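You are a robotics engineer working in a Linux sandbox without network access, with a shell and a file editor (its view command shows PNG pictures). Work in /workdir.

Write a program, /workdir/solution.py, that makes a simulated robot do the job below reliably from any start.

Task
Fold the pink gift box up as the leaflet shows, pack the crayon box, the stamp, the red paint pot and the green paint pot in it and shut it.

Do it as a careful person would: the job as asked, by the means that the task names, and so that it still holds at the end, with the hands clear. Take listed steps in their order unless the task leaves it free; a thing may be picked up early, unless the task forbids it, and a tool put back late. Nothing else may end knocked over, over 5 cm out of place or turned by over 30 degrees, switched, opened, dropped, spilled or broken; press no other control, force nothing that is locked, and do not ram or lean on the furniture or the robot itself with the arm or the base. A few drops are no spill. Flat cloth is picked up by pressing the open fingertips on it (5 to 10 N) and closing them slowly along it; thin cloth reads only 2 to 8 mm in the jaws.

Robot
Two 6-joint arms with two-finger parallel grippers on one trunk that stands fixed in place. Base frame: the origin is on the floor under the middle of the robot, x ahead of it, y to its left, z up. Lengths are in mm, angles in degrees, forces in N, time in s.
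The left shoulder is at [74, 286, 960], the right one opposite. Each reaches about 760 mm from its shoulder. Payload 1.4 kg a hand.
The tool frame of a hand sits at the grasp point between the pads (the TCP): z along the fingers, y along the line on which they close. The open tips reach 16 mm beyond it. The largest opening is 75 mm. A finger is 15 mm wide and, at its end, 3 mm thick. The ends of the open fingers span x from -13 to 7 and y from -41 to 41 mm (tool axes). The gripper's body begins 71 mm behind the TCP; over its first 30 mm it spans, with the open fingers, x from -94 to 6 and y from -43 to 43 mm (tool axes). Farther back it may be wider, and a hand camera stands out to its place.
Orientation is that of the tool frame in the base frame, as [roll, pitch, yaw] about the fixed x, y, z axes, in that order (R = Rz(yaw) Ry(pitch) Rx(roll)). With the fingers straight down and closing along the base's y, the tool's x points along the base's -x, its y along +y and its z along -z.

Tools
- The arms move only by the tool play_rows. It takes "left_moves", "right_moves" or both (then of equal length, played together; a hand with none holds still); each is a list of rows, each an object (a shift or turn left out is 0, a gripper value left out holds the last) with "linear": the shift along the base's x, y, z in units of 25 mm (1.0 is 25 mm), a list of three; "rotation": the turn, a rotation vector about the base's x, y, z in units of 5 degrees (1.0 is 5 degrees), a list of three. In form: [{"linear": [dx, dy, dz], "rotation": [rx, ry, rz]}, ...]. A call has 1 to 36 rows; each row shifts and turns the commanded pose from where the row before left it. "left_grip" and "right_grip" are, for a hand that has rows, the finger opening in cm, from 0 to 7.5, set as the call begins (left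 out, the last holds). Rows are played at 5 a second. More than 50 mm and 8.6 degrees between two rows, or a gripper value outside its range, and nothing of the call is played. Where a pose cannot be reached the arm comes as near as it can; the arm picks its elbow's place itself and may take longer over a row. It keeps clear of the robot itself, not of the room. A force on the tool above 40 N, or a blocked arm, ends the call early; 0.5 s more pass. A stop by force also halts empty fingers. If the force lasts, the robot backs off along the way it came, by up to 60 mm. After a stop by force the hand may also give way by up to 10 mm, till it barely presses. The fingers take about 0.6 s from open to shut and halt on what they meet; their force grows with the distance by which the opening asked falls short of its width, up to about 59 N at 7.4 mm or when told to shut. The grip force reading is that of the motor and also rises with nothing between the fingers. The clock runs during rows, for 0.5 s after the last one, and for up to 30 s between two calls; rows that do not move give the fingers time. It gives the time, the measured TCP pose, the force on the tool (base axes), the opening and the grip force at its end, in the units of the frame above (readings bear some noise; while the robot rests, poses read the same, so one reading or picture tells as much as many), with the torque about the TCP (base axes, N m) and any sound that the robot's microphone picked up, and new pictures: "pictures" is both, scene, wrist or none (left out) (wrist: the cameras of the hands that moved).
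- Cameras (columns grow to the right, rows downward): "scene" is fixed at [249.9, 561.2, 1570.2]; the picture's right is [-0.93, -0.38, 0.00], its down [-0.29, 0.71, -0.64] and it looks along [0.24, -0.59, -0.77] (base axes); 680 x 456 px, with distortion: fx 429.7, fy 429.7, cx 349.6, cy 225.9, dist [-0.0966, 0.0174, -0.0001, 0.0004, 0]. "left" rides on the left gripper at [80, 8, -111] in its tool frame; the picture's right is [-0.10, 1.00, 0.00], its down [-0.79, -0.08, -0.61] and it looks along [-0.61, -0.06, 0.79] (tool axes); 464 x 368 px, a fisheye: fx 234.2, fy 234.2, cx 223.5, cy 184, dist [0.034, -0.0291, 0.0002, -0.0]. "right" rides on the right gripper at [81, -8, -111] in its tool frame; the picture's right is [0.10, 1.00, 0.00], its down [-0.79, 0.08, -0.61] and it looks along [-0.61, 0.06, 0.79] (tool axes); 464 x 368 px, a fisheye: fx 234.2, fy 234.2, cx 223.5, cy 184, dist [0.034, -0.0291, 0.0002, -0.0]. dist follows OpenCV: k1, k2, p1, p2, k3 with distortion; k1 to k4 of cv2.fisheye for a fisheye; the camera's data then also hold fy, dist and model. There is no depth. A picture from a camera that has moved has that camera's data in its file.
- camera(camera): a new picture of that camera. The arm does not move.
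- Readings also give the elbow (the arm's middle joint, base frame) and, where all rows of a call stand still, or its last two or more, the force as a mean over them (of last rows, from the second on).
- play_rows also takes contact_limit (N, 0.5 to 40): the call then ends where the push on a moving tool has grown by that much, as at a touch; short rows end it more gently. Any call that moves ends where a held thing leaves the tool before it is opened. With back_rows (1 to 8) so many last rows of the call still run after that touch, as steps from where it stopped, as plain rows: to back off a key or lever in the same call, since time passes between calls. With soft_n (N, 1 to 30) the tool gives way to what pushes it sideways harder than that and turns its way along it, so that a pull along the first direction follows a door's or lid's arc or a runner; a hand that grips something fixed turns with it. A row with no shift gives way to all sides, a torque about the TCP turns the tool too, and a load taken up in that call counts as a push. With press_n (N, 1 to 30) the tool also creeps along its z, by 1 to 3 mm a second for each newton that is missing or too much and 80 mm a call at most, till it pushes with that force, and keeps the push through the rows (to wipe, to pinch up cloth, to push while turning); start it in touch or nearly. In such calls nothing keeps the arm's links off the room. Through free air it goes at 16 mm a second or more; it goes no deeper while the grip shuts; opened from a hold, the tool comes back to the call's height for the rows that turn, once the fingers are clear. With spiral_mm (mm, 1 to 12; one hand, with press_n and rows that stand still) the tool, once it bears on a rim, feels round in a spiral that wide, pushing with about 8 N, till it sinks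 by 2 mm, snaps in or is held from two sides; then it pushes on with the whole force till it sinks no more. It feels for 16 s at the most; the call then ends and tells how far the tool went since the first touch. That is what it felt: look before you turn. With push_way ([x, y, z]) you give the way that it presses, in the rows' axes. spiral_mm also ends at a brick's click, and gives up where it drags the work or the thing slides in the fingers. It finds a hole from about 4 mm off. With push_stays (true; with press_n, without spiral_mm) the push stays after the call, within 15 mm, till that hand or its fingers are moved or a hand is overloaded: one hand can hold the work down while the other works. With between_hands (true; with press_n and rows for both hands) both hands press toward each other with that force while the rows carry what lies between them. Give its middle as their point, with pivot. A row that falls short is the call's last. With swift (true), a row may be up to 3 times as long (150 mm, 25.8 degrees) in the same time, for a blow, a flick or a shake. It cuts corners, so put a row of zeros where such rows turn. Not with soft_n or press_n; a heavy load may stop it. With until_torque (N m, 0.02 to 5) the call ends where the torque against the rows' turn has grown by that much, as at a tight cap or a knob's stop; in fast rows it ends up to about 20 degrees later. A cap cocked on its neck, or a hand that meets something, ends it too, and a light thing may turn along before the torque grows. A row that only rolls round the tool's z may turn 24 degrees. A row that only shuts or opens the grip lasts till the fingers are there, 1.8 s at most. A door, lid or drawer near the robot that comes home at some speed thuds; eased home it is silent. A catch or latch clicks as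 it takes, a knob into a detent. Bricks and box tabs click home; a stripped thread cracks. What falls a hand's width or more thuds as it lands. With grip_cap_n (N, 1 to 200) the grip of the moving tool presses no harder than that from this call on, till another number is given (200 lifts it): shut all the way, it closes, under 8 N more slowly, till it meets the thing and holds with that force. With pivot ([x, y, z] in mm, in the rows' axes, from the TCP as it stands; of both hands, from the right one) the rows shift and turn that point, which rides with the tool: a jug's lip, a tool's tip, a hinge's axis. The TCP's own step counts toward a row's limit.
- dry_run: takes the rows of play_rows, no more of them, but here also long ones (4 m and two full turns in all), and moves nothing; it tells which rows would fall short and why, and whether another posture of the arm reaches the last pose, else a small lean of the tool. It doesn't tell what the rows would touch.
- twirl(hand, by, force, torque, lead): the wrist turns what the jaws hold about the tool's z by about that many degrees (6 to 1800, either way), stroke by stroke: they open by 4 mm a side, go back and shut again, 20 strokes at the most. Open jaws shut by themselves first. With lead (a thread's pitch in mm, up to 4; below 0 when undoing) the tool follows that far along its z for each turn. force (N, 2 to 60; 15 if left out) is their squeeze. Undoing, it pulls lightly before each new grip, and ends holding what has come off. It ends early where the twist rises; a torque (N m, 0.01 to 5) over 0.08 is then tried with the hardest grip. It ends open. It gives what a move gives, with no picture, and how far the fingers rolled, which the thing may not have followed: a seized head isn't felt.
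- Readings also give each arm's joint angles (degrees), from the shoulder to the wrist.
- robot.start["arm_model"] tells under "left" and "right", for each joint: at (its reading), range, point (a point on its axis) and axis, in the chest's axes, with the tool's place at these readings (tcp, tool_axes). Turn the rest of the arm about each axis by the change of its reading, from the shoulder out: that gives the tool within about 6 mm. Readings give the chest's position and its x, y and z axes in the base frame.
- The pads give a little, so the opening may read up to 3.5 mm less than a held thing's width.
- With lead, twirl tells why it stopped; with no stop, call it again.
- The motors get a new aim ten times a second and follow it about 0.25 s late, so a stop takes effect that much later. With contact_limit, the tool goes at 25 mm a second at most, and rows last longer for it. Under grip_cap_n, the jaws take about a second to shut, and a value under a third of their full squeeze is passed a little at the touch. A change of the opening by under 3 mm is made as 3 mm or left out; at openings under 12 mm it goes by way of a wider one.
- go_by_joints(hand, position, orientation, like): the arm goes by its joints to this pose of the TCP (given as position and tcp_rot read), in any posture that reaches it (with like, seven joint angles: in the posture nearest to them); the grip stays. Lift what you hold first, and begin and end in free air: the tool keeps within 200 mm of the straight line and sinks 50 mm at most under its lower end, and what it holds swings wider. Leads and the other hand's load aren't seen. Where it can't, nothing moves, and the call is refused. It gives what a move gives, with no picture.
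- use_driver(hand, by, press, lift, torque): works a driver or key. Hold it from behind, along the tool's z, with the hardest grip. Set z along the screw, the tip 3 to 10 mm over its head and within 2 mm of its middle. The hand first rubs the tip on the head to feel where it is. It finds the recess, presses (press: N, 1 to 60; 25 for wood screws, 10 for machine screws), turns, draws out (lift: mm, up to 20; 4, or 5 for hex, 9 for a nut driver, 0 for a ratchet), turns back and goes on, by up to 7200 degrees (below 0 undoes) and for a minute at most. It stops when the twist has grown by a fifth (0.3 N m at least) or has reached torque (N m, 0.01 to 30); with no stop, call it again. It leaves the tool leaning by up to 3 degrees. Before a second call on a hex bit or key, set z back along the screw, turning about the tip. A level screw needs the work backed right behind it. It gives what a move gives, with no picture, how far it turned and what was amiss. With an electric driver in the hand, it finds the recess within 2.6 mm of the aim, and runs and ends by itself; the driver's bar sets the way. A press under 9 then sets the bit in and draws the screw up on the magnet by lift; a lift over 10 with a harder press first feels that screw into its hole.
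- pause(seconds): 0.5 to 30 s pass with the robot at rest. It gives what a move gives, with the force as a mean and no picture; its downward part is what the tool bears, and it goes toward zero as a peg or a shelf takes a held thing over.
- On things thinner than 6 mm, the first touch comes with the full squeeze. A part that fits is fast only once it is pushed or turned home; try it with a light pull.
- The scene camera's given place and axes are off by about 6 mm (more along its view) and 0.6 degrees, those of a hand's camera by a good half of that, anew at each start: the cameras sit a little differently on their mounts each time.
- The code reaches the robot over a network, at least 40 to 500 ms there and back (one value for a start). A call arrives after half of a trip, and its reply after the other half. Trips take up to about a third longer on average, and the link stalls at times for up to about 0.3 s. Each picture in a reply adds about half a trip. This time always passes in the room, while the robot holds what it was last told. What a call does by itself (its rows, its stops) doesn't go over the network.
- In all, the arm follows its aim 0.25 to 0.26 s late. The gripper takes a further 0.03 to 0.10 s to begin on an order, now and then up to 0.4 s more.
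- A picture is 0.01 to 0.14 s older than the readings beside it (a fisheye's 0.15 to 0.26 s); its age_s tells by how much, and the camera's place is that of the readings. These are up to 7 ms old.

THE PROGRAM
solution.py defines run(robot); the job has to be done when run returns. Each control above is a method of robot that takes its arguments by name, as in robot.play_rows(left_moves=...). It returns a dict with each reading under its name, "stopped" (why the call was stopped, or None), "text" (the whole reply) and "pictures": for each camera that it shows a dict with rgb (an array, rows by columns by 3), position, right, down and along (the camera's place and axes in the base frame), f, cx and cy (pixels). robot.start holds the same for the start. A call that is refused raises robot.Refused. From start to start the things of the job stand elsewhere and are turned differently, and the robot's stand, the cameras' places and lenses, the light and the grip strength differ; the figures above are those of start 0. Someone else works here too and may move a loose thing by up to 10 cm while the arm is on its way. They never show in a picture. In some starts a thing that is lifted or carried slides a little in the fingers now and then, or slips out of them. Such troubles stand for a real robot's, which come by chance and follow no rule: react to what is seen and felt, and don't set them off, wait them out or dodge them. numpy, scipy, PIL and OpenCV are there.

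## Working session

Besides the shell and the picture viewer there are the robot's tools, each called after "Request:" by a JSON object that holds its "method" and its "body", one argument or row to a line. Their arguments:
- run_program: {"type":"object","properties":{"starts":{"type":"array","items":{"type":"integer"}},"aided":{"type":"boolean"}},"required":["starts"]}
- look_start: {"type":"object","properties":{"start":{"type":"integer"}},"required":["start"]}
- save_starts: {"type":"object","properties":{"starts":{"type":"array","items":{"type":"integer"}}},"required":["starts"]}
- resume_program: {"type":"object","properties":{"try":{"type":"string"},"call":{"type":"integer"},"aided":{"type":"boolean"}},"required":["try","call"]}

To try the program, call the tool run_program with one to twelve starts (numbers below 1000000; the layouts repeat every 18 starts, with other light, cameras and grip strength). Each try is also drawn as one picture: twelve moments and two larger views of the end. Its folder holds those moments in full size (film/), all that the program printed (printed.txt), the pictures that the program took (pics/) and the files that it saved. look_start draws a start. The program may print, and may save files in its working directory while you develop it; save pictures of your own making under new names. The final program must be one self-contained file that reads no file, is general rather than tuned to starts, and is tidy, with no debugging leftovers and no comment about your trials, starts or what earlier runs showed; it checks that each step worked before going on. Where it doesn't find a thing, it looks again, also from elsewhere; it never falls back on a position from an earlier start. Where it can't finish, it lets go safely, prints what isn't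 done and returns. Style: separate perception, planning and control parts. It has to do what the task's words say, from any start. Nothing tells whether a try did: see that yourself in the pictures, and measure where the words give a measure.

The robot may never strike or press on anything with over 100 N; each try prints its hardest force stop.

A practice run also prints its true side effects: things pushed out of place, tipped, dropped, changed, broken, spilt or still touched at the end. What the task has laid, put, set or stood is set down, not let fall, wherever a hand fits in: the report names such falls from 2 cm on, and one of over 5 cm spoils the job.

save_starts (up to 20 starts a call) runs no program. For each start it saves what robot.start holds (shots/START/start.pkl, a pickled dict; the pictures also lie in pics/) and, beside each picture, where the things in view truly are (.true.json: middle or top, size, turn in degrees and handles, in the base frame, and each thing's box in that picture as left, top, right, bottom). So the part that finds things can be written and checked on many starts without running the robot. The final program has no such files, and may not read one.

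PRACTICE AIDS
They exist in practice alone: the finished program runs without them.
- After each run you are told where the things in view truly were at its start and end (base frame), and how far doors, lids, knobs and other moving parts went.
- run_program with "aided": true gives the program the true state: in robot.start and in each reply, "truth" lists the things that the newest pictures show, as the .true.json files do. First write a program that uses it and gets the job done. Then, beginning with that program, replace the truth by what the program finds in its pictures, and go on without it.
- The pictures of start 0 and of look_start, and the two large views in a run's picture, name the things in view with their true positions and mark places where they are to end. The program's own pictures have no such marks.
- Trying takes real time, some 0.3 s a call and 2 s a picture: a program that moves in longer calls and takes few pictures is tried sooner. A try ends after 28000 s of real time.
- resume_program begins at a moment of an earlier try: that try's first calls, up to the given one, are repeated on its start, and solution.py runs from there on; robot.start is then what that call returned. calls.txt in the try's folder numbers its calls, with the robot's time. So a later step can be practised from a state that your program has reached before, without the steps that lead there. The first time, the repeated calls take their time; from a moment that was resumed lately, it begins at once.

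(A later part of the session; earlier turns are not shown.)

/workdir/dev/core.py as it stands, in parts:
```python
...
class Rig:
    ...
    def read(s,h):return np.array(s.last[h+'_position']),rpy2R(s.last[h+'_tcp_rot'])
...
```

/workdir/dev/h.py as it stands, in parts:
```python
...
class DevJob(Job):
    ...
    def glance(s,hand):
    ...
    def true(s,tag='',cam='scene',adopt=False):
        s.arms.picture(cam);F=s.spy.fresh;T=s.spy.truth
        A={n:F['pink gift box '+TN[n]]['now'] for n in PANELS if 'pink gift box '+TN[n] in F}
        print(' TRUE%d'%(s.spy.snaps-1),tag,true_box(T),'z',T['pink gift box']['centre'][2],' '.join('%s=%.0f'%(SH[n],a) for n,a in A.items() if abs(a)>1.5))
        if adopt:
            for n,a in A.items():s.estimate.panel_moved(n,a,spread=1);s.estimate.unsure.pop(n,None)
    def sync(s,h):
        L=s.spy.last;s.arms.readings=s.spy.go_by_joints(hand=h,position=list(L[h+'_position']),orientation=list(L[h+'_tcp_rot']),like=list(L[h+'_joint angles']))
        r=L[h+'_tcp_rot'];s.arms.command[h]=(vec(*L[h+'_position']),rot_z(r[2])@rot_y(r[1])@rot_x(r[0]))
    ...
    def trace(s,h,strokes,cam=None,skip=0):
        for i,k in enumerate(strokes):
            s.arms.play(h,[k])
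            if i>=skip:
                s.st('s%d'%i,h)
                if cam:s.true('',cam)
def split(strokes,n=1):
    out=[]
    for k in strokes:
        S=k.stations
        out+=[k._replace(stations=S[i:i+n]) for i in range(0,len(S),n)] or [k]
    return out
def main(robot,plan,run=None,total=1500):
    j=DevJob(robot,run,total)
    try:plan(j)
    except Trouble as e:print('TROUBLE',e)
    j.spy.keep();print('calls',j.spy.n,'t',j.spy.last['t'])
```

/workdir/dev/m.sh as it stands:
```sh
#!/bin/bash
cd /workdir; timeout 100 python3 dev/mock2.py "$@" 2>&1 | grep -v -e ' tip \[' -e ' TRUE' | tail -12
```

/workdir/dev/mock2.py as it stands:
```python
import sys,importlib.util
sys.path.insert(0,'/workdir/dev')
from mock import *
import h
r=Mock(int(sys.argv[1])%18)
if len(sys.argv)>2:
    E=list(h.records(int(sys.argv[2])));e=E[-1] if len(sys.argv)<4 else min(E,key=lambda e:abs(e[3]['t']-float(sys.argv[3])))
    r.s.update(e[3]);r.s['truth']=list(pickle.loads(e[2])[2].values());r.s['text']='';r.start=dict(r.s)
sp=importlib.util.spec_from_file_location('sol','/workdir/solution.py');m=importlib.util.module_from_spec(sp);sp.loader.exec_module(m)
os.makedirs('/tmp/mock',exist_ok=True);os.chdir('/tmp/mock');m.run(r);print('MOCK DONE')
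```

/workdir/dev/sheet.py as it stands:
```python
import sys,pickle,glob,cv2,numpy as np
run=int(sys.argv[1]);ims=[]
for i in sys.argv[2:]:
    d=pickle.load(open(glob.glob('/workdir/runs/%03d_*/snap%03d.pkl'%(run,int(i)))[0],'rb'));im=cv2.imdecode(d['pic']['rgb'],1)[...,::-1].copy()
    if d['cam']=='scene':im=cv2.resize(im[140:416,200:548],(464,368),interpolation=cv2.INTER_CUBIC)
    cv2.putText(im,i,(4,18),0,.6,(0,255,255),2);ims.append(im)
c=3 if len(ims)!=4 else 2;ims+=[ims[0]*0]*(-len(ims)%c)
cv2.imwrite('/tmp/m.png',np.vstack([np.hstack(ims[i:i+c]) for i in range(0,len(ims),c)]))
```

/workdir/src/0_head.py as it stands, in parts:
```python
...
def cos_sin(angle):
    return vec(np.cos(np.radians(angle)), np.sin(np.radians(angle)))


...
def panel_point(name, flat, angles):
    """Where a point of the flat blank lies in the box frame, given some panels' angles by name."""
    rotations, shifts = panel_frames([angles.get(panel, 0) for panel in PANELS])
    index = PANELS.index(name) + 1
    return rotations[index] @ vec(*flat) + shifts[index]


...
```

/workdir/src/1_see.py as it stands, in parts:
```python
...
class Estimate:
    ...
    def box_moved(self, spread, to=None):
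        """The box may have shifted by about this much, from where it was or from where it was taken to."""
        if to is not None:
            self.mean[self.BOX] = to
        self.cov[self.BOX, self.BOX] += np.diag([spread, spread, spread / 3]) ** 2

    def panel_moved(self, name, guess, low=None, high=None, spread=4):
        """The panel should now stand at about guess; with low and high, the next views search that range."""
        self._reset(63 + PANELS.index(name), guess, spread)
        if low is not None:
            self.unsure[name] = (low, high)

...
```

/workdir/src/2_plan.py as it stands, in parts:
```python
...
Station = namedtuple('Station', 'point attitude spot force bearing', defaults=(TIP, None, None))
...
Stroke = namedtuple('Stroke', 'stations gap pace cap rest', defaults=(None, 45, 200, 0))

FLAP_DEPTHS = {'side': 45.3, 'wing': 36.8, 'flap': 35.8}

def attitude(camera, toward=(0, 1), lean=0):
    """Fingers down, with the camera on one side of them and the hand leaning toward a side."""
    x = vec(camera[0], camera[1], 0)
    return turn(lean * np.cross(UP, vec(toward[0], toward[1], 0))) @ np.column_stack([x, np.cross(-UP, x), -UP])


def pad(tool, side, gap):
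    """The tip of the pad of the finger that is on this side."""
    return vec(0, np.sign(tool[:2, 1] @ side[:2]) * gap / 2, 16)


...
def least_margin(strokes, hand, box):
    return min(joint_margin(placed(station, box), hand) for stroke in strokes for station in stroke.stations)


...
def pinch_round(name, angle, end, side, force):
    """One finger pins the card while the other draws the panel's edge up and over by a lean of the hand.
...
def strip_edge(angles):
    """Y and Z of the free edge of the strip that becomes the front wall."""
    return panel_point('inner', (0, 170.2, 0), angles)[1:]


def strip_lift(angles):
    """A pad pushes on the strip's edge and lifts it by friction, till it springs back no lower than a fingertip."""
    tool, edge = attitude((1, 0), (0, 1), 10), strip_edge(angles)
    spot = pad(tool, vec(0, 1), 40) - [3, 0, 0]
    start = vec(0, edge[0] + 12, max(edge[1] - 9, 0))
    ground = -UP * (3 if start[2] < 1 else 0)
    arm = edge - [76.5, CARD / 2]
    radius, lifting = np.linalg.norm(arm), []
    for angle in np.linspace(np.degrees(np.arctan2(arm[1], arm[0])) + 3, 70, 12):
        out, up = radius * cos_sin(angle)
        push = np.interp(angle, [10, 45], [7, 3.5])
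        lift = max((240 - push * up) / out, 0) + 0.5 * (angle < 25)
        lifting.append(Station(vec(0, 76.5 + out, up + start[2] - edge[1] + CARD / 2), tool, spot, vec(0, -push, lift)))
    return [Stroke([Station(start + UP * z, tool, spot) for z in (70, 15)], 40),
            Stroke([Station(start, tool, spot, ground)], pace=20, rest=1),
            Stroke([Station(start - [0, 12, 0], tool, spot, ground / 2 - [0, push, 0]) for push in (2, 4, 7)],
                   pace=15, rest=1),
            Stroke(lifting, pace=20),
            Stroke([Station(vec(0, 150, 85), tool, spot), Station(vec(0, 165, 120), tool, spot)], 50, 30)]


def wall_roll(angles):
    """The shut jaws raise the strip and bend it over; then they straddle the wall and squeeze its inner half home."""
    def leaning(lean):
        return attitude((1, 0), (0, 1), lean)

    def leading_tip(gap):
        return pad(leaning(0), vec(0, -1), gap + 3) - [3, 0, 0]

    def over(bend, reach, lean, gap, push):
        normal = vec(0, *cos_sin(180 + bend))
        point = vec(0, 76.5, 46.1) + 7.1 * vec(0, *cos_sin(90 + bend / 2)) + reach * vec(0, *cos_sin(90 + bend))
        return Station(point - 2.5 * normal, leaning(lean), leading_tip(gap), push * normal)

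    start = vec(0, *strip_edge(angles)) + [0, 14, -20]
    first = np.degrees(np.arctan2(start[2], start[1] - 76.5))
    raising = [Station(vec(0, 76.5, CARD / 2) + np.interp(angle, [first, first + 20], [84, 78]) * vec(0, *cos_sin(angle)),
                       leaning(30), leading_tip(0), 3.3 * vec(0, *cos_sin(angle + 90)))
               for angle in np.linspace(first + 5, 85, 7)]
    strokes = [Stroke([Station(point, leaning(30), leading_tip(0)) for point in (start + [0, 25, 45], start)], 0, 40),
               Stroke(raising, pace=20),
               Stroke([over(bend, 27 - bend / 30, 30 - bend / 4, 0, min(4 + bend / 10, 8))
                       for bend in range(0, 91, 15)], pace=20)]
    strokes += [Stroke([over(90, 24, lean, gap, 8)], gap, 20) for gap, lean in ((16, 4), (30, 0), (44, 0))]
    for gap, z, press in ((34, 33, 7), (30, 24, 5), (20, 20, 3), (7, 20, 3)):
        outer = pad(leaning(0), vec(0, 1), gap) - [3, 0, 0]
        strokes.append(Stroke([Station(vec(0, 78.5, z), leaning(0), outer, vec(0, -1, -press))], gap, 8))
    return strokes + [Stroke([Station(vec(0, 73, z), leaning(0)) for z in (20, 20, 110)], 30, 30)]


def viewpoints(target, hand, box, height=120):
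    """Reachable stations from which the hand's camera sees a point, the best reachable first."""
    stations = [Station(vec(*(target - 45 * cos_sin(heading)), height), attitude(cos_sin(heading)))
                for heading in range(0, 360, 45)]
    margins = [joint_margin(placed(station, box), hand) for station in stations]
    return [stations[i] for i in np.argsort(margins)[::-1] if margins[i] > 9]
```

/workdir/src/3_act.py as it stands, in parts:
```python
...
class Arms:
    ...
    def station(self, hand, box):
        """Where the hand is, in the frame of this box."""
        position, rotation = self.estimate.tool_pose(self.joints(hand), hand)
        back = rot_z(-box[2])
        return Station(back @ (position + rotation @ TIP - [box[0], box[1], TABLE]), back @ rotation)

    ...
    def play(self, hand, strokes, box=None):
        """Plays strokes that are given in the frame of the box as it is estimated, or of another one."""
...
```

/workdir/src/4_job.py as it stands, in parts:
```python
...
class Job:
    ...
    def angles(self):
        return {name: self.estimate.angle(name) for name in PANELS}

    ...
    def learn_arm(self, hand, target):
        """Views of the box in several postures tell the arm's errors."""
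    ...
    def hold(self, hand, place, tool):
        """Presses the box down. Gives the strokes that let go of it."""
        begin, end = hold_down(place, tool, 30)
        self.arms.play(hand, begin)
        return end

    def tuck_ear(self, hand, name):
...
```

Request:
{"method": "resume_program", "body": {
  "try": "042_start11",
  "call": 214,
  "aided": true
}}

```text
start 11: the program ran to its end; ended at 441 s after 52 calls; force stops 0; side effects: gift box is still touched; picture: runs/045_start11/film.png
truly, at the start (base frame, mm): pink gift box middle [401.0, 124.0, 741.0], turned -179.0 degrees; crayon box middle [475.0, -313.0, 757.0], turned -88.0 degrees; pink gift box inside top [402.0, 122.0, 743.0], turned -179.0 degrees; stamp middle [310.0, -309.0, 758.0], turned -97.0 degrees; red paint pot middle [394.0, -273.0, 763.0], turned -111.0 degrees; green paint pot middle [392.0, -349.0, 763.0], turned -71.0 degrees; pink gift box right back ear middle [295.0, 23.0, 741.0], turned to 0.0 degrees (shut 90.0, open 0.0); pink gift box right side middle [292.0, 122.0, 741.0], turned to 0.0 degrees (shut 90.0, open 0.0); goods board middle [390.0, -311.0, 744.0], turned -91.0 degrees; pink gift box right lid wing middle [307.0, -74.0, 741.0], turned to 0.0 degrees (shut 90.0, open 0.0); pink gift box back wall middle [404.0, 25.0, 741.0], turned to -0.0 degrees (shut 90.0, open 0.0); pink gift box lid flap middle [408.0, -158.0, 741.0], turned to 0.0 degrees (shut 90.0, open 0.0); pink gift box lid middle [406.0, -69.0, 741.0], turned to 0.0 degrees (shut 90.0, open 0.0); pink gift box right front ear middle [290.0, 223.0, 741.0], turned to -0.0 degrees (shut 90.0, open 0.0); pink gift box front wall middle [399.0, 223.0, 741.0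], turned to -0.0 degrees (shut 90.0, open 0.0); pink gift box wall top middle [398.0, 249.0, 741.0], turned to -0.0 degrees (shut 90.0, open 0.0)
truly, at the end (base frame, mm): pink gift box middle [363.0, 127.0, 741.0], turned 0.0 degrees; crayon box middle [475.0, -313.0, 757.0], turned -88.0 degrees; pink gift box inside top [363.0, 129.0, 743.0], turned 0.0 degrees; stamp middle [310.0, -309.0, 758.0], turned -97.0 degrees; red paint pot middle [394.0, -273.0, 763.0], turned -111.0 degrees; green paint pot middle [392.0, -349.0, 763.0], turned -71.0 degrees; pink gift box back wall middle [364.0, 226.0, 742.0], turned to 0.0 degrees (shut 90.0, open 0.0); pink gift box left side middle [272.0, 127.0, 764.0], turned to 77.7 degrees (shut 90.0, open 0.0); pink gift box right side middle [456.0, 127.0, 763.0], turned to 73.9 degrees (shut 90.0, open 0.0); pink gift box left back ear middle [273.0, 226.0, 763.0], turned to 0.7 degrees (shut 90.0, open 0.0); pink gift box right back ear middle [456.0, 225.0, 763.0], turned to 1.2 degrees (shut 90.0, open 0.0); pink gift box inner wall middle [363.0, -24.0, 742.0], turned to -0.1 degrees (shut 90.0, open 0.0); pink gift box left front ear middle [298.0, 45.0, 769.0], turned to 71.8 degrees (shut 90.0, open 0.0); pink gift box wall top middle [363.0, 2.0, 742.0], turned to -0.3 degrees (shut 90.0, open 0.0); pink gift box front wall middle [363.0, 28.0, 742.0], turned to 0.7 degrees (shut 90.0, open 0.0); pink gift box right front ear middle [430.0, 43.0, 771.0], turned to 69.3 degrees (shut 90.0, open 0.0)
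truly, parts that move: pink gift box right back ear turns from 90 (shut) to 0 (open) degrees: 0 at the start, 0 to 1.2 on the way, 1.2 at the end; pink gift box right side turns from 90 (shut) to 0 (open) degrees: 0 at the start, 0 to 76.7 on the way, 73.9 at the end; pink gift box right lid wing turns from 90 (shut) to 0 (open) degrees: 0 at the start, 0 to 88.2 on the way, 88.2 at the end; pink gift box back wall turns from 90 (shut) to 0 (open) degrees: -0 at the start, -0 to -0 on the way, 0 at the end; pink gift box lid flap turns from 90 (shut) to 0 (open) degrees: 0 at the start, 0 to 93.1 on the way, 93.1 at the end; pink gift box lid turns from 90 (shut) to 0 (open) degrees: 0 at the start, 0 to 0 on the way, -0 at the end; pink gift box right front ear turns from 90 (shut) to 0 (open) degrees: -0 at the start, -0 to 134.6 on the way, 69.3 at the end; pink gift box front wall turns from 90 (shut) to 0 (open) degrees: -0 at the start, -0 to 10.4 on the way, 0.7 at the end
restored 0.3
 see0 t369 r ok 181/186 [-1.7  1.2  0.5] 
 see1 t373 r ok 212/219 [-2.   1.6  0.4] 
 see2 t377 r ok 117/120 [-1.8  1.8  0.4] 
 see3 t381 r ok 176/197 [-2.1  1.5  0.4] 
 see4 t395 r ok 114/117 [-0.9  1.2  0.2] fe+ 72/72 
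 see5 t403 r ok 168/177 [-1.6  1.5  0.2] fe- 70/69 
 TRUE6  [ 364.  126. -180.] z 741.0 s-=74 s+=78 fe-=69 fe+=72
   push r tip [  3.4 145.9   3.8] lean [-0.  11.1] F [0.9 7.7 1.6] gap 40.6 gf 3.0 t412
 TRUE7  [ 364.  126. -180.] z 741.0 s-=74 s+=78 fe-=69 fe+=72
   z2 r tip [  3.3 145.8   4.2] lean [-0.  11.1] F [0.8 6.7 0.1] gap 40.6 gf 3.4 t414
 TRUE8  [ 364.  126. -180.] z 741.0 s-=74 s+=78 fe-=69 fe+=72
   z7 r tip [  3.1 145.7   8.9] lean [ 0.1 11.2] F [-0.7  4.8 -1.2] gap 40.4 gf 2.7 t416
 TRUE9  [ 364.  126. -180.] z 741.0 front=2 s-=74 s+=78 fe-=69 fe+=72
   z14 r tip [  3.3 145.1  16. ] lean [ 0.  11.4] F [-0.5  6.5 -1.8] gap 40.4 gf 2.8 t417
 TRUE10  [ 364.  126. -180.] z 741.0 front=5 top=3 inner=2 s-=74 s+=78 fe-=69 fe+=72
   z24 r tip [  3.4 143.2  25.5] lean [ 0.  11.2] F [-0.6  6.4 -0.5] gap 40.4 gf 2.5 t419
 TRUE11  [ 364.  126. -180.] z 741.0 front=8 top=6 inner=5 s-=74 s+=78 fe-=69 fe+=72
   z36 r tip [  1.4 109.6  47.6] lean [ 0.9 16.6] F [-5.5 -3.9 -2.7] gap 40.0 gf 0.3 t421
 TRUE12  [ 364.  126. -180.] z 741.0 s-=74 s+=78 fe-=69 fe+=72
 TRUE13  [ 364.  126. -180.] z 741.0 s-=74 s+=78 fe-=69 fe+=72
   push r tip [  4.3 144.6   4.5] lean [ 0.1 11.4] F [ 2.1 10.2  1.2] gap 40.8 gf 4.9 t429
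 TRUE14  [ 364.  126. -180.] z 741.0 s-=74 s+=78 fe-=69 fe+=72
   z2 r tip [  4.1 144.2   5.1] lean [ 0.1 11.4] F [ 1.6 10.1  0.4] gap 40.8 gf 4.2 t431
 TRUE15  [ 364.  126. -180.] z 741.0 s-=74 s+=78 fe-=69 fe+=72
   z7 r tip [  4.1 144.1   8.8] lean [-0.1 11.3] F [-0.9  7.9 -1.7] gap 40.8 gf 4.2 t433
 TRUE16  [ 363.  127. -180.] z 741.0 front=2 s-=74 s+=78 fe-=69 fe+=72
   z14 r tip [  4.  143.   17.8] lean [-0.1 11.5] F [-1.2  7.8 -0.9] gap 40.8 gf 4.0 t435
 TRUE17  [ 363.  127. -180.] z 741.0 front=4 top=4 inner=3 s-=74 s+=78 fe-=69 fe+=72
   z24 r tip [  4.3 140.9  26.6] lean [-0.1 11.7] F [0.5 7.9 0. ] gap 40.8 gf 3.2 t437
 TRUE18  [ 363.  127. -180.] z 741.0 front=7 top=7 inner=6 s-=74 s+=78 fe-=69 fe+=72
   z36 r tip [  4.  134.9  41.1] lean [-0.  11.9] F [-5.7  3.2  0. ] gap 40.8 gf 3.7 t438
 TRUE19  [ 363.  127. -180.] z 741.0 front=10 top=14 inner=12 s-=74 s+=78 fe-=69 fe+=72
 TRUE20  [ 363.  127. -180.] z 741.0 s-=74 s+=78 fe-=69 fe+=72
calls 52 t 440.8
```

```bash
cd /workdir; python3 - <<'E'
p='src/2_plan.py';s=open(p).read()
s=s.replace("FLAP_DEPTHS = {'side': 45.3, 'wing': 36.8, 'flap': 35.8}","FLAP_DEPTHS = {'side': 45.3, 'wing': 36.8, 'flap': 35.8, 'top': 48.9}")
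a=s.index("def strip_lift(");b=s.index("def wall_roll(")
s=s[:a]+'''def strip_lift(angles):
    """A pad pushes on the strip's edge and lifts it by friction, till it springs back no lower than a fingertip."""
    tool, edge = attitude((1, 0), (0, 1), 10), strip_edge(angles)
    spot = pad(tool, vec(0, 1), 44) - [3, 0, 0]
    bite = min(edge[1], 10)
    start = vec(0, edge[0] + 12, edge[1] - bite)
    ground = -UP * (3 if bite < 10 else 0)
    first, lifting = np.degrees(np.arctan2(edge[1], edge[0] - 76.5)), []
    for angle in np.linspace(first + 2, 72, 14):
        out, up = np.interp(angle, [5, 30], [93, 89]) * cos_sin(angle)
        push = np.interp(angle, [15, 50], [8, 4.5])
        lifting.append(Station(vec(0, 76.5 + out, up - bite), tool, spot, vec(0, -push, 1)))
    clear = lifting[-1]._replace(force=None)
    return [Stroke([Station(start + UP * z, tool, spot) for z in (70, 15)], 44),
            Stroke([Station(start, tool, spot, ground)], pace=20, rest=1),
            Stroke([Station(start - [0, 12, 0], tool, spot, ground / 2 - [0, push, 0]) for push in (2, 5, 8)],
                   pace=15, rest=1),
            Stroke(lifting, pace=15),
            Stroke([clear, clear._replace(point=vec(0, 135, 85)), clear._replace(point=vec(0, 170, 115))], 60, 25)]


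'''+s[b:]
open(p,'w').write(s)
E
cat > solution.py <<'E'
import sys
sys.path.insert(0,'/workdir/dev')
from h import *
def plan(j):
    j.sync('right');j.learn_arm('right',vec(10,150))
    j.arms.play('right',[Stroke([Station(vec(40,330,150),attitude((1,0)))])])
    for a in(0,4):
        S=max((pinch_round('top',a,0,s,28)[0] for s in(-1,1)),key=lambda S:least_margin(S[:1],'left',j.estimate.box))
        j.arms.play('left',S[:4]);j.true('lean','left');j.arms.play('left',S[4:]);j.estimate.box_moved(3)
        for n in('top','inner'):j.estimate.panel_moved(n,3)
        j.glance('left');j.true('','left')
    j.hold('left',(0,-30),attitude((1,0),(0,-1),25))
    j.tuck_ear('right','front ear+')
    j.tuck_ear('right','front ear-');j.true('','right')
    S=strip_lift(j.angles());j.trace('right',S[:3],skip=2);j.trace('right',split(S[3:],5),'right')
    for n,a in(('front',30),('top',15),('inner',5)):j.estimate.panel_moved(n,a,-2,60)
    j.glance('right');j.true('','right',True)
    if strip_edge(j.angles())[1]>25:j.trace('right',wall_roll(j.angles()),'right',1)
def run(robot):main(robot,plan,42)
E
dev/m.sh 11 42
```

```text
restored 0.0
calls 43 t 426.1000000000001
MOCK DONE
```

Request:
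{"method": "resume_program", "body": {
  "try": "042_start11",
  "call": 214,
  "aided": true
}}

```text
start 11: the program ran to its end; ended at 479 s after 73 calls; force stops 0; side effects: gift box is still touched; picture: runs/046_start11/film.png
truly, at the start (base frame, mm): pink gift box middle [401.0, 124.0, 741.0], turned -179.0 degrees; crayon box middle [475.0, -313.0, 757.0], turned -88.0 degrees; pink gift box inside top [402.0, 122.0, 743.0], turned -179.0 degrees; stamp middle [310.0, -309.0, 758.0], turned -97.0 degrees; red paint pot middle [394.0, -273.0, 763.0], turned -111.0 degrees; green paint pot middle [392.0, -349.0, 763.0], turned -71.0 degrees; pink gift box right back ear middle [295.0, 23.0, 741.0], turned to 0.0 degrees (shut 90.0, open 0.0); pink gift box right side middle [292.0, 122.0, 741.0], turned to 0.0 degrees (shut 90.0, open 0.0); goods board middle [390.0, -311.0, 744.0], turned -91.0 degrees; pink gift box right lid wing middle [307.0, -74.0, 741.0], turned to 0.0 degrees (shut 90.0, open 0.0); pink gift box back wall middle [404.0, 25.0, 741.0], turned to -0.0 degrees (shut 90.0, open 0.0); pink gift box lid flap middle [408.0, -158.0, 741.0], turned to 0.0 degrees (shut 90.0, open 0.0); pink gift box lid middle [406.0, -69.0, 741.0], turned to 0.0 degrees (shut 90.0, open 0.0); pink gift box right front ear middle [290.0, 223.0, 741.0], turned to -0.0 degrees (shut 90.0, open 0.0); pink gift box front wall middle [399.0, 223.0, 741.0], turned to -0.0 degrees (shut 90.0, open 0.0); pink gift box wall top middle [398.0, 249.0, 741.0], turned to -0.0 degrees (shut 90.0, open 0.0)
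truly, at the end (base frame, mm): pink gift box middle [363.0, 133.0, 741.0], turned 0.0 degrees; crayon box middle [475.0, -313.0, 757.0], turned -88.0 degrees; pink gift box inside top [363.0, 135.0, 743.0], turned 0.0 degrees; stamp middle [310.0, -309.0, 758.0], turned -97.0 degrees; red paint pot middle [394.0, -273.0, 763.0], turned -111.0 degrees; green paint pot middle [392.0, -349.0, 763.0], turned -71.0 degrees; pink gift box inner wall middle [363.0, 32.0, 806.0], turned to 7.7 degrees (shut 90.0, open 0.0); pink gift box back wall middle [364.0, 232.0, 742.0], turned to 0.0 degrees (shut 90.0, open 0.0); pink gift box wall top middle [363.0, 29.0, 781.0], turned to 39.1 degrees (shut 90.0, open 0.0); pink gift box left side middle [272.0, 133.0, 764.0], turned to 77.6 degrees (shut 90.0, open 0.0); pink gift box right side middle [455.0, 132.0, 764.0], turned to 77.1 degrees (shut 90.0, open 0.0); pink gift box front wall middle [363.0, 42.0, 759.0], turned to 52.2 degrees (shut 90.0, open 0.0); pink gift box left back ear middle [273.0, 232.0, 763.0], turned to 0.7 degrees (shut 90.0, open 0.0); pink gift box left front ear middle [299.0, 54.0, 770.0], turned to 77.9 degrees (shut 90.0, open 0.0); pink gift box right front ear middle [427.0, 53.0, 770.0], turned to 77.6 degrees (shut 90.0, open 0.0); pink gift box right back ear middle [455.0, 231.0, 763.0], turned to 1.1 degrees (shut 90.0, open 0.0)
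truly, parts that move: pink gift box right back ear turns from 90 (shut) to 0 (open) degrees: 0 at the start, 0 to 1.2 on the way, 1.1 at the end; pink gift box right side turns from 90 (shut) to 0 (open) degrees: 0 at the start, 0 to 84.3 on the way, 77.1 at the end; pink gift box right lid wing turns from 90 (shut) to 0 (open) degrees: 0 at the start, 0 to 88.2 on the way, 88.2 at the end; pink gift box back wall turns from 90 (shut) to 0 (open) degrees: -0 at the start, -0.1 to -0 on the way, 0 at the end; pink gift box lid flap turns from 90 (shut) to 0 (open) degrees: 0 at the start, 0 to 93.1 on the way, 93.1 at the end; pink gift box lid turns from 90 (shut) to 0 (open) degrees: 0 at the start, 0 to 0 on the way, -0 at the end; pink gift box right front ear turns from 90 (shut) to 0 (open) degrees: -0 at the start, -0 to 136 on the way, 77.6 at the end; pink gift box front wall turns from 90 (shut) to 0 (open) degrees: -0 at the start, -0 to 94.7 on the way, 52.2 at the end
front=9 top=25 inner=12 s-=76 s+=78 fe-=70 fe+=70
   s1 r tip [ 2.2 97.5 73.9] lean [ 0.5 12.5] F [3.9 6.6 0.5] gap 44.2 gf 1.3 t448
 TRUE14  [ 363.  133. -180.] z 741.0 front=36 top=30 inner=13 s-=76 s+=77 fe-=70 fe+=70
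   s2 r tip [ 2.1 66.4 89.2] lean [ 0.7 13.2] F [ 8.9 10.2 -0.5] gap 44.2 gf 0.7 t450
 TRUE15  [ 363.  133. -180.] z 741.0 front=64 top=25 inner=10 s-=71 s+=71 fe-=79 fe+=79
   s3 r tip [  1.6 146.  115. ] lean [0.2 9.8] F [-1.1 -2.  -1.4] gap 60.2 gf 0.1 t453
 TRUE16  [ 363.  133. -180.] z 741.0 front=30 top=13 inner=3 s-=71 s+=71 fe-=70 fe+=69
 see17 t453 r ok 121/160 [-1.3  0.9  0. ] front 29/30 top 13/13 inner 5/3 s- 77/71 s+ 80/71 
 TRUE18  [ 363.  133. -180.] z 741.0 front=30 top=13 inner=3 s-=71 s+=71 fe-=70 fe+=69
   s1 r tip [ 1.2 74.6 86.1] lean [ 0.5 32.3] F [5.3 4.4 0.3] gap 0.0 gf 41.0 t459
 TRUE19  [ 363.  133. -180.] z 741.0 front=78 top=20 inner=6 s-=70 s+=70 fe-=85 fe+=85
   s2 r tip [-2.4 36.4 59.1] lean [ 1.  10.8] F [5.1 4.  6.7] gap 0.0 gf 40.9 t462
 TRUE20  [ 363.  133. -180.] z 741.0 front=95 top=51 inner=16 s-=77 s+=77 fe-=115 fe+=116
   s3 r tip [-1.9 43.6 56.5] lean [1.  7.3] F [1.3 1.  6.1] gap 16.2 gf 1.2 t464
 TRUE21  [ 363.  133. -180.] z 741.0 front=94 top=54 inner=17 s-=78 s+=78 fe-=116 fe+=116
   s4 r tip [-0.7 49.3 56. ] lean [0.9 3.5] F [-1.6 -1.4  6.6] gap 30.4 gf 1.1 t466
 TRUE22  [ 363.  133. -180.] z 741.0 front=94 top=54 inner=18 s-=78 s+=78 fe-=117 fe+=117
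   s5 r tip [-2.3 57.6 53.6] lean [1.3 2.8] F [-2.2 -3.3  7. ] gap 44.4 gf 1.1 t468
 TRUE23  [ 363.  133. -180.] z 741.0 front=94 top=59 inner=18 s-=80 s+=80 fe-=117 fe+=117
   s6 r tip [-0.8 49.  49.1] lean [0.7 3.6] F [-3.3 -1.6 10.9] gap 33.4 gf 0.1 t470
 TRUE24  [ 363.  133. -180.] z 741.0 front=92 top=65 inner=19 s-=84 s+=84 fe-=118 fe+=118
   s7 r tip [-0.6 49.3 48.7] lean [0.8 3.8] F [-0.4 -0.2 11.5] gap 30.4 gf 1.1 t472
 TRUE25  [ 363.  133. -180.] z 741.0 front=92 top=67 inner=17 s-=84 s+=84 fe-=117 fe+=117
   s8 r tip [-1.5 50.3 49.3] lean [1.1 4.3] F [-2.8 -1.3 11.8] gap 20.8 gf 1.9 t474
 TRUE26  [ 363.  133. -180.] z 741.0 front=92 top=69 inner=14 s-=84 s+=84 fe-=116 fe+=116
   s9 r tip [-1.8 54.8 48.6] lean [1.3 4.9] F [ 2.1  0.9 11.5] gap 7.6 gf 0.1 t476
 TRUE27  [ 363.  133. -180.] z 741.0 front=92 top=70 inner=13 s-=84 s+=84 fe-=114 fe+=114
   s10 r tip [  3.2  72.2 105.4] lean [-0.8 -0.2] F [-3.3 -1.4 -1.6] gap 29.6 gf 0.1 t479
 TRUE28  [ 363.  133. -180.] z 741.0 front=52 top=39 inner=8 s-=77 s+=78 fe-=78 fe+=78
calls 73 t 478.7
```

```bash
cd /workdir; head -22 runs/046_start11/printed.txt | cut -c1-150; python3 dev/sheet.py 46 16 19 20 23 26 28
```

```text
restored 0.3
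 see0 t369 r ok 179/186 [-1.9  1.4  0.4] 
 see1 t373 r ok 212/219 [-2.1  1.5  0.4] 
 see2 t377 r ok 117/120 [-2.   1.7  0.4] 
 see3 t381 r ok 176/197 [-2.2  1.7  0.3] 
 TRUE4 lean [ 364.  128. -180.] z 742.0 top=5 s-=77 s+=78
 see5 t398 l ok 118/120 [-1.8 -0.5  0.5] 
 TRUE6  [ 363.  130. -180.] z 742.0 top=5 s-=77 s+=78
 TRUE7 lean [ 364.  131. -180.] z 742.0 top=28 inner=14 s-=77 s+=78
 see8 t412 l ok 116/118 [-2.4 -1.3  0.5] top 4/8 
 TRUE9  [ 363.  133. -180.] z 742.0 top=8 s-=77 s+=78
 see10 t427 r ok 115/125 [-0.8  0.4  0.1] inner 5/0 fe+ 70/70 
 see11 t435 r ok 175/188 [-1.5  1.   0.1] inner 5/0 fe- 71/70 
 TRUE12  [ 363.  133. -180.] z 741.0 top=8 s-=76 s+=78 fe-=70 fe+=70
   s2 r tip [  2.4 141.8   4.2] lean [ 0.  11.5] F [1.3 8.1 0.5] gap 44.8 gf 3.1 t444
   s0 r tip [  2.4 128.6  40.1] lean [-0.1 11.5] F [-2.4  4.3  0.6] gap 44.4 gf 2.7 t446
 TRUE13  [ 363.  133. -180.] z 741.0 front=9 top=25 inner=12 s-=76 s+=78 fe-=70 fe+=70
   s1 r tip [ 2.2 97.5 73.9] lean [ 0.5 12.5] F [3.9 6.6 0.5] gap 44.2 gf 1.3 t448
 TRUE14  [ 363.  133. -180.] z 741.0 front=36 top=30 inner=13 s-=76 s+=77 fe-=70 fe+=70
   s2 r tip [ 2.1 66.4 89.2] lean [ 0.7 13.2] F [ 8.9 10.2 -0.5] gap 44.2 gf 0.7 t450
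 TRUE15  [ 363.  133. -180.] z 741.0 front=64 top=25 inner=10 s-=71 s+=71 fe-=79 fe+=79
   s3 r tip [  1.6 146.  115. ] lean [0.2 9.8] F [-1.1 -2.  -1.4] gap 60.2 gf 0.1 t453
```

View /tmp/m.png

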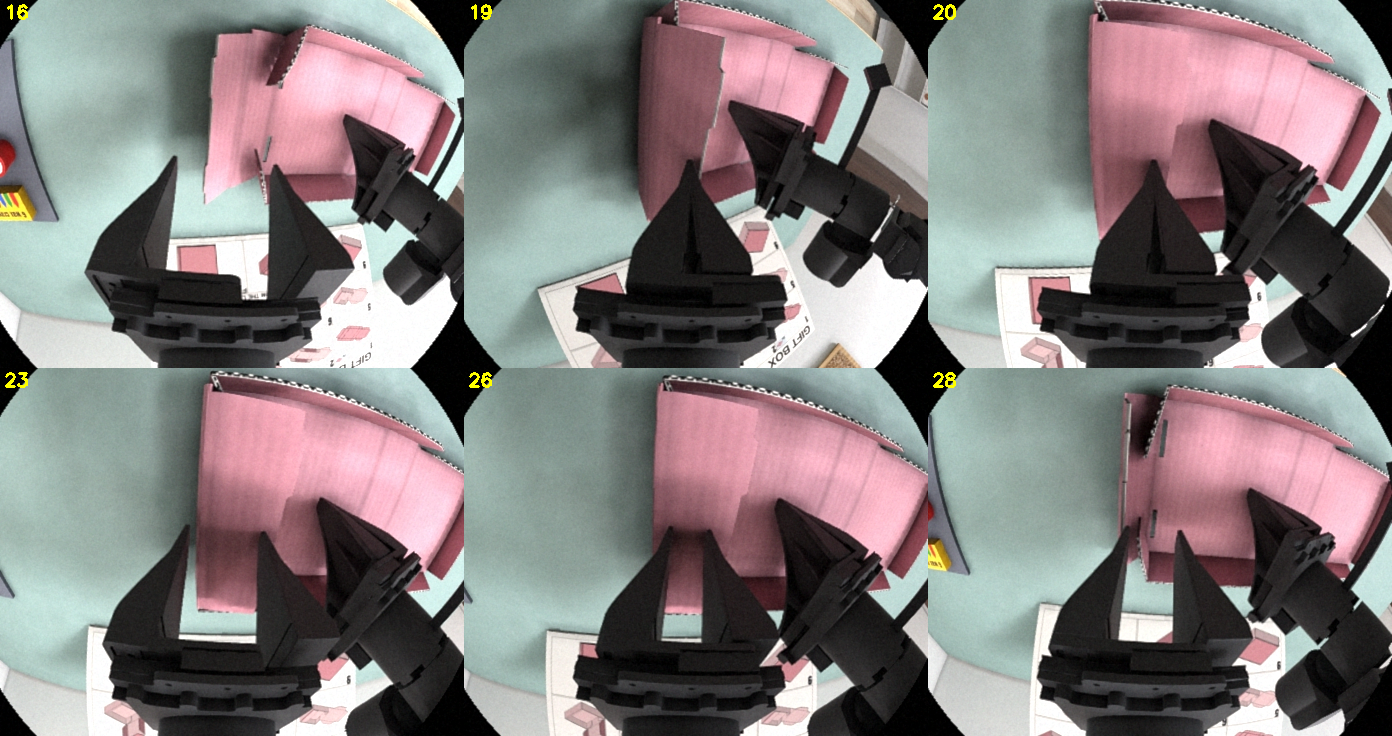

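```bash
cd /workdir; python3 - <<'E'
p='src/2_plan.py';s=open(p).read()
a=s.index("def wall_roll(");b=s.index("def viewpoints(")
s=s[:a]+'''def on_strip(point, lean, gap, force=None):
    """The tip of the finger nearer to the box's middle is at a point (Y, Z) and exerts a force (Y, Z)."""
    tool = attitude((1, 0), (0, 1), lean)
    return Station(vec(0, *point), tool, pad(tool, vec(0, -1), gap + 3) - [3, 0, 0],
                   None if force is None else vec(0, *force))


def wall_raise(angles):
    """The shut jaws push the strip up from behind and bend its inner half over till it is level."""
    start = strip_edge(angles) + [14, -20]
    first = np.degrees(np.arctan2(start[1], start[0] - 76.5))
    raising = [on_strip([76.5, CARD / 2] + np.interp(angle, [first, first + 20], [84, 78]) * cos_sin(angle), 30, 0,
                        3.5 * cos_sin(angle + 90)) for angle in np.linspace(min(first + 5, 80), 85, 6)]
    bending = [on_strip([76.5, 46.1] + 7.1 * cos_sin(90 + bend * 0.75) + 26 * cos_sin(90 + bend) + 2.5 * cos_sin(bend),
                        30 - bend / 3.3, 0, min(5 + bend / 12, 10) * cos_sin(180 + bend)) for bend in range(0, 91, 15)]
    return [Stroke([on_strip(start + [25, 45], 30, 0), on_strip(start, 30, 0)], 0, 40),
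            Stroke(raising, pace=20), Stroke(bending, pace=20)]


def wall_straddle(reach):
    """One finger keeps the inner wall down at this Y while the other moves out over the front wall."""
    return [Stroke([on_strip((reach, 49), 0, gap, (-1, -10))], gap, 20)
            for gap in np.linspace(0, 88 - reach, 5)[1:]]


def wall_press(reach, force):
    return [Stroke([on_strip((reach + 2, 28), 0, 88 - reach, (0, -force))], pace=12, rest=1)]


def wall_squeeze(reach):
    """The jaws, now on both sides of the wall, shut while the hand sinks: the tabs go home."""
    return [Stroke([on_strip((77 - gap, z), 0, gap, (0, -press))], gap, 10, 40)
            for gap, z, press in ((min(34, 80 - reach), 22, 9), (24, 16, 6), (14, 12, 3))
            ] + [Stroke([on_strip((67, 12), 0, 9)], 0, 10, 40, 3)]


def wall_release():
    return [Stroke([], 30), Stroke([on_strip((56.5, z), 0, 30) for z in (14, 110)], pace=30)]


'''+s[b:]
open(p,'w').write(s)
E
cat > solution.py <<'E'
import sys
sys.path.insert(0,'/workdir/dev')
from h import *
def plan(j):
    j.sync('right');j.learn_arm('right',vec(10,150))
    j.arms.play('right',[Stroke([Station(vec(40,330,150),attitude((1,0)))])])
    S=max((pinch_round('top',0,0,s,28)[0] for s in(-1,1)),key=lambda S:least_margin(S[:1],'left',j.estimate.box))
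    j.arms.play('left',S);j.estimate.box_moved(3);j.estimate.panel_moved('top',5,spread=1)
    j.glance('left');j.true('','left')
    j.hold('left',(0,-30),attitude((1,0),(0,-1),25))
    j.tuck_ear('right','front ear+')
    j.tuck_ear('right','front ear-')
    j.arms.play('right',strip_lift(j.angles()))
    for n,a in(('front',30),('top',15),('inner',5)):j.estimate.panel_moved(n,a,-2,60)
    j.glance('right');j.true('','right',True)
    if strip_edge(j.angles())[1]<25:return
    j.trace('right',wall_raise(j.angles()),'right',2)
    reach=np.clip(j.arms.station('right',j.estimate.box).point[1],35,44)
    j.trace('right',wall_straddle(reach),'right',3)
    for f in(11,15,19):
        j.trace('right',wall_press(reach,f),'right')
        if j.arms.station('right',j.estimate.box).point[2]<35:break
    j.trace('right',wall_squeeze(reach),'right');j.trace('right',wall_release(),'right',1)
def run(robot):main(robot,plan,42)
E
dev/m.sh 11 42
```

```text
restored 0.0
calls 27 t 416.70000000000005
MOCK DONE
```

Request:
{"method": "resume_program", "body": {
  "try": "042_start11",
  "call": 214,
  "aided": true
}}

```text
start 11: the program ran to its end; ended at 468 s after 61 calls; force stops 0; side effects: gift box is still touched; picture: runs/047_start11/film.png
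truly, at the start (base frame, mm): pink gift box middle [401.0, 124.0, 741.0], turned -179.0 degrees; crayon box middle [475.0, -313.0, 757.0], turned -88.0 degrees; pink gift box inside top [402.0, 122.0, 743.0], turned -179.0 degrees; stamp middle [310.0, -309.0, 758.0], turned -97.0 degrees; red paint pot middle [394.0, -273.0, 763.0], turned -111.0 degrees; green paint pot middle [392.0, -349.0, 763.0], turned -71.0 degrees; pink gift box right back ear middle [295.0, 23.0, 741.0], turned to 0.0 degrees (shut 90.0, open 0.0); pink gift box right side middle [292.0, 122.0, 741.0], turned to 0.0 degrees (shut 90.0, open 0.0); goods board middle [390.0, -311.0, 744.0], turned -91.0 degrees; pink gift box right lid wing middle [307.0, -74.0, 741.0], turned to 0.0 degrees (shut 90.0, open 0.0); pink gift box back wall middle [404.0, 25.0, 741.0], turned to -0.0 degrees (shut 90.0, open 0.0); pink gift box lid flap middle [408.0, -158.0, 741.0], turned to 0.0 degrees (shut 90.0, open 0.0); pink gift box lid middle [406.0, -69.0, 741.0], turned to 0.0 degrees (shut 90.0, open 0.0); pink gift box right front ear middle [290.0, 223.0, 741.0], turned to -0.0 degrees (shut 90.0, open 0.0); pink gift box front wall middle [399.0, 223.0, 741.0], turned to -0.0 degrees (shut 90.0, open 0.0); pink gift box wall top middle [398.0, 249.0, 741.0], turned to -0.0 degrees (shut 90.0, open 0.0)
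truly, at the end (base frame, mm): pink gift box middle [363.0, 130.0, 741.0], turned 0.0 degrees; crayon box middle [475.0, -313.0, 757.0], turned -88.0 degrees; pink gift box inside top [363.0, 131.0, 743.0], turned 0.0 degrees; stamp middle [310.0, -309.0, 758.0], turned -97.0 degrees; red paint pot middle [394.0, -273.0, 763.0], turned -111.0 degrees; green paint pot middle [392.0, -349.0, 763.0], turned -71.0 degrees; pink gift box inner wall middle [363.0, 31.0, 806.0], turned to 18.9 degrees (shut 90.0, open 0.0); pink gift box back wall middle [364.0, 229.0, 741.0], turned to 0.0 degrees (shut 90.0, open 0.0); pink gift box wall top middle [363.0, 26.0, 781.0], turned to 30.6 degrees (shut 90.0, open 0.0); pink gift box left side middle [272.0, 130.0, 764.0], turned to 77.7 degrees (shut 90.0, open 0.0); pink gift box right side middle [455.0, 129.0, 764.0], turned to 77.2 degrees (shut 90.0, open 0.0); pink gift box front wall middle [363.0, 40.0, 760.0], turned to 54.1 degrees (shut 90.0, open 0.0); pink gift box left front ear middle [299.0, 51.0, 769.0], turned to 78.8 degrees (shut 90.0, open 0.0); pink gift box left back ear middle [273.0, 229.0, 763.0], turned to 0.7 degrees (shut 90.0, open 0.0); pink gift box right back ear middle [455.0, 228.0, 763.0], turned to 1.1 degrees (shut 90.0, open 0.0); pink gift box right front ear middle [427.0, 50.0, 770.0], turned to 78.4 degrees (shut 90.0, open 0.0)
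truly, parts that move: pink gift box right back ear turns from 90 (shut) to 0 (open) degrees: 0 at the start, 0 to 1.2 on the way, 1.1 at the end; pink gift box right side turns from 90 (shut) to 0 (open) degrees: 0 at the start, 0 to 81.4 on the way, 77.2 at the end; pink gift box right lid wing turns from 90 (shut) to 0 (open) degrees: 0 at the start, 0 to 88.2 on the way, 88.2 at the end; pink gift box back wall turns from 90 (shut) to 0 (open) degrees: -0 at the start, -0 to -0 on the way, 0 at the end; pink gift box lid flap turns from 90 (shut) to 0 (open) degrees: 0 at the start, 0 to 93.1 on the way, 93.1 at the end; pink gift box lid turns from 90 (shut) to 0 (open) degrees: 0 at the start, 0 to 0 on the way, -0 at the end; pink gift box right front ear turns from 90 (shut) to 0 (open) degrees: -0 at the start, -0 to 134.4 on the way, 78.4 at the end; pink gift box front wall turns from 90 (shut) to 0 (open) degrees: -0 at the start, -0 to 96.3 on the way, 54.1 at the end
restored 0.3
 see0 t369 r ok 181/186 [-1.7  1.2  0.5] 
 see1 t373 r ok 212/219 [-2.   1.6  0.4] 
 see2 t377 r ok 118/121 [-1.9  1.7  0.4] 
 see3 t381 r ok 177/197 [-2.1  1.6  0.4] 
 see4 t397 l ok 118/120 [-1.8 -0.4  0.3] 
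 TRUE5  [ 363.  129. -180.] z 742.0 top=5 s-=77 s+=78
 see6 t412 r ok 113/121 [-1.5  1.4  0.2] fe+ 70/70 
 see7 t420 r ok 171/183 [-1.2  1.3  0. ] fe- 70/69 
 see8 t434 r ok 125/163 [-1.1 -0.2 -0. ] front 28/30 top 13/8 inner 2/2 s- 76/70 s+ 79/71 
 TRUE9  [ 363.  130. -180.] z 741.0 front=30 top=8 inner=2 s-=70 s+=71 fe-=69 fe+=70
   s2 r tip [-1.8 28.9 58.3] lean [1.1 6.9] F [4.5 5.6 8.1] gap 0.0 gf 36.1 t442
 TRUE10  [ 363.  130. -180.] z 741.0 front=96 top=49 inner=20 s-=75 s+=75 fe-=122 fe+=122
   s3 r tip [-1.8 53.1 52.8] lean [1.5 2.1] F [-1.5 -1.2  9.3] gap 53.0 gf 0.0 t449
 TRUE11  [ 363.  130. -180.] z 741.0 front=96 top=51 inner=27 s-=78 s+=78 fe-=125 fe+=125
   s0 r tip [-1.9 54.  49.8] lean [1.4 3. ] F [-0.6  0.4 16.1] gap 53.0 gf 0.0 t451
 TRUE12  [ 363.  130. -180.] z 741.0 front=96 top=49 inner=31 s-=79 s+=79 fe-=126 fe+=126
   s0 r tip [-1.5 54.3 47.9] lean [1.3 3. ] F [-0.6  1.  19.3] gap 53.0 gf 0.1 t453
 TRUE13  [ 363.  130. -180.] z 741.0 front=95 top=48 inner=34 s-=80 s+=80 fe-=126 fe+=127
   s0 r tip [-0.6 55.  45.6] lean [0.8 2.8] F [-0.6  1.5 23.7] gap 53.0 gf 0.1 t455
 TRUE14  [ 363.  130. -180.] z 741.0 front=95 top=48 inner=38 s-=81 s+=81 fe-=127 fe+=127
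   s0 r tip [ 0.  51.6 47. ] lean [0.5 3.1] F [ 4.   4.7 16.1] gap 34.6 gf 5.1 t457
 TRUE15  [ 363.  130. -180.] z 741.0 front=94 top=48 inner=38 s-=81 s+=81 fe-=127 fe+=128
   s1 r tip [-1.5 55.2 48.1] lean [0.6 3.3] F [-4.9 -5.3 15.2] gap 25.2 gf 6.0 t459
 TRUE16  [ 363.  130. -180.] z 741.0 front=94 top=52 inner=34 s-=81 s+=81 fe-=127 fe+=128
   s2 r tip [-0.3 57.9 48.5] lean [0.5 4.1] F [-1.1 -1.3 14.8] gap 14.4 gf 2.9 t461
 TRUE17  [ 363.  130. -180.] z 741.0 front=94 top=56 inner=28 s-=81 s+=81 fe-=125 fe+=126
   s3 r tip [-0.6 58.4 49.3] lean [0.7 4.4] F [-0.4 -0.4 10.8] gap 0.0 gf 3.1 t464
 TRUE18  [ 363.  130. -180.] z 741.0 front=93 top=56 inner=26 s-=81 s+=81 fe-=118 fe+=121
   s1 r tip [  3.9  75.7 103.8] lean [-0.8 -0.2] F [ 6.3  7.2 -2.9] gap 30.0 gf 0.0 t467
 TRUE19  [ 363.  130. -180.] z 741.0 front=54 top=31 inner=19 s-=77 s+=78 fe-=78 fe+=79
calls 61 t 467.4
```

```bash
cd /workdir; python3 - <<'E'
p='src/2_plan.py';s=open(p).read()
a=s.index("def wall_straddle(")
s=s[:a]+'''def wall_level(angles):
    """A fingertip brings the bent strip over the ears, pressing more down than inward."""
    first = vec(angles['front'], angles['top'] + angles['inner'])

    def behind(front, bend, lean, push, clear=2.5):
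        posed = {'front': front, 'top': 0.7 * bend, 'inner': 0.3 * bend}
        normal = cos_sin(front + bend + 90)
        force = push * (normal - 0.15 * cos_sin(front + bend))
        return on_strip(panel_point('inner', (0, 154, -clear), posed)[1:], lean, 0, force)

    start = behind(*first, 25, 0, 14)
    stages = np.vstack([np.linspace(first, [84, first[1] + 14], 4), np.linspace([86, first[1] + 22], [86, 92], 4)])
    return [Stroke([start._replace(point=start.point + [0, 15, 40]), start], 0, 40),
            Stroke([behind(*stage, lean, push) for stage, lean, push in
                    zip(stages, np.linspace(25, 3, 8), (1, 2, 3, 4.5, 6, 7.5, 9, 10))], pace=15, rest=1)]


'''+s[a:]
s=s.replace("""def wall_raise(angles):
    \"\"\"The shut jaws push the strip up from behind and bend its inner half over till it is level.\"\"\"""","""def wall_bend(angles):
    \"\"\"The shut jaws push the strip up from behind and bend its inner half over, so that it keeps some bend.\"\"\"""")
s=s.replace("""            Stroke(raising, pace=20), Stroke(bending, pace=20)]""","""            Stroke(raising, pace=20), Stroke(bending, pace=20, rest=1),
            Stroke([on_strip((65, 72), 15, 0), on_strip((110, 95), 15, 0), on_strip((150, 120), 10, 0)], pace=25)]""")
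s=s.replace("on_strip((reach, 49), 0, gap, (-1, -10))","on_strip((reach, 49), 0, gap, (1, -10))")
s=s.replace("88 - reach, (0, -force))]","88 - reach, (1.5, -force))]")
open(p,'w').write(s)
E
cat > solution.py <<'E'
import sys
sys.path.insert(0,'/workdir/dev')
from h import *
def plan(j):
    j.sync('right');j.learn_arm('right',vec(10,150))
    j.arms.play('right',[Stroke([Station(vec(40,330,150),attitude((1,0)))])])
    S=max((pinch_round('top',0,0,s,28)[0] for s in(-1,1)),key=lambda S:least_margin(S[:1],'left',j.estimate.box))
    j.arms.play('left',S);j.estimate.box_moved(3);j.estimate.panel_moved('top',5,spread=1)
    j.glance('left')
    j.hold('left',(0,-30),attitude((1,0),(0,-1),25))
    j.tuck_ear('right','front ear+')
    j.tuck_ear('right','front ear-')
    j.arms.play('right',strip_lift(j.angles()))
    j.true('','right',True)
    if strip_edge(j.angles())[1]<25 and not j.spy.mock:return
    j.arms.play('right',wall_bend(j.angles()));j.true('bent','right',True)
    S=wall_level(j.angles());j.arms.play('right',S[:1]);j.trace('right',split(S[1:],4),'right')
    reach=np.clip(j.arms.station('right',j.estimate.box).point[1],35,44)
    j.trace('right',wall_straddle(reach),'right',3)
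    for f in(11,15,19):
        j.trace('right',wall_press(reach,f),'right')
        if j.arms.station('right',j.estimate.box).point[2]<35:break
    else:return
    j.trace('right',wall_squeeze(reach),'right');j.trace('right',wall_release(),'right',1)
def run(robot):main(robot,plan,42)
E
dev/m.sh 11 42
```

```text
restored 0.0
calls 54 t 442.30000000000007
MOCK DONE
```

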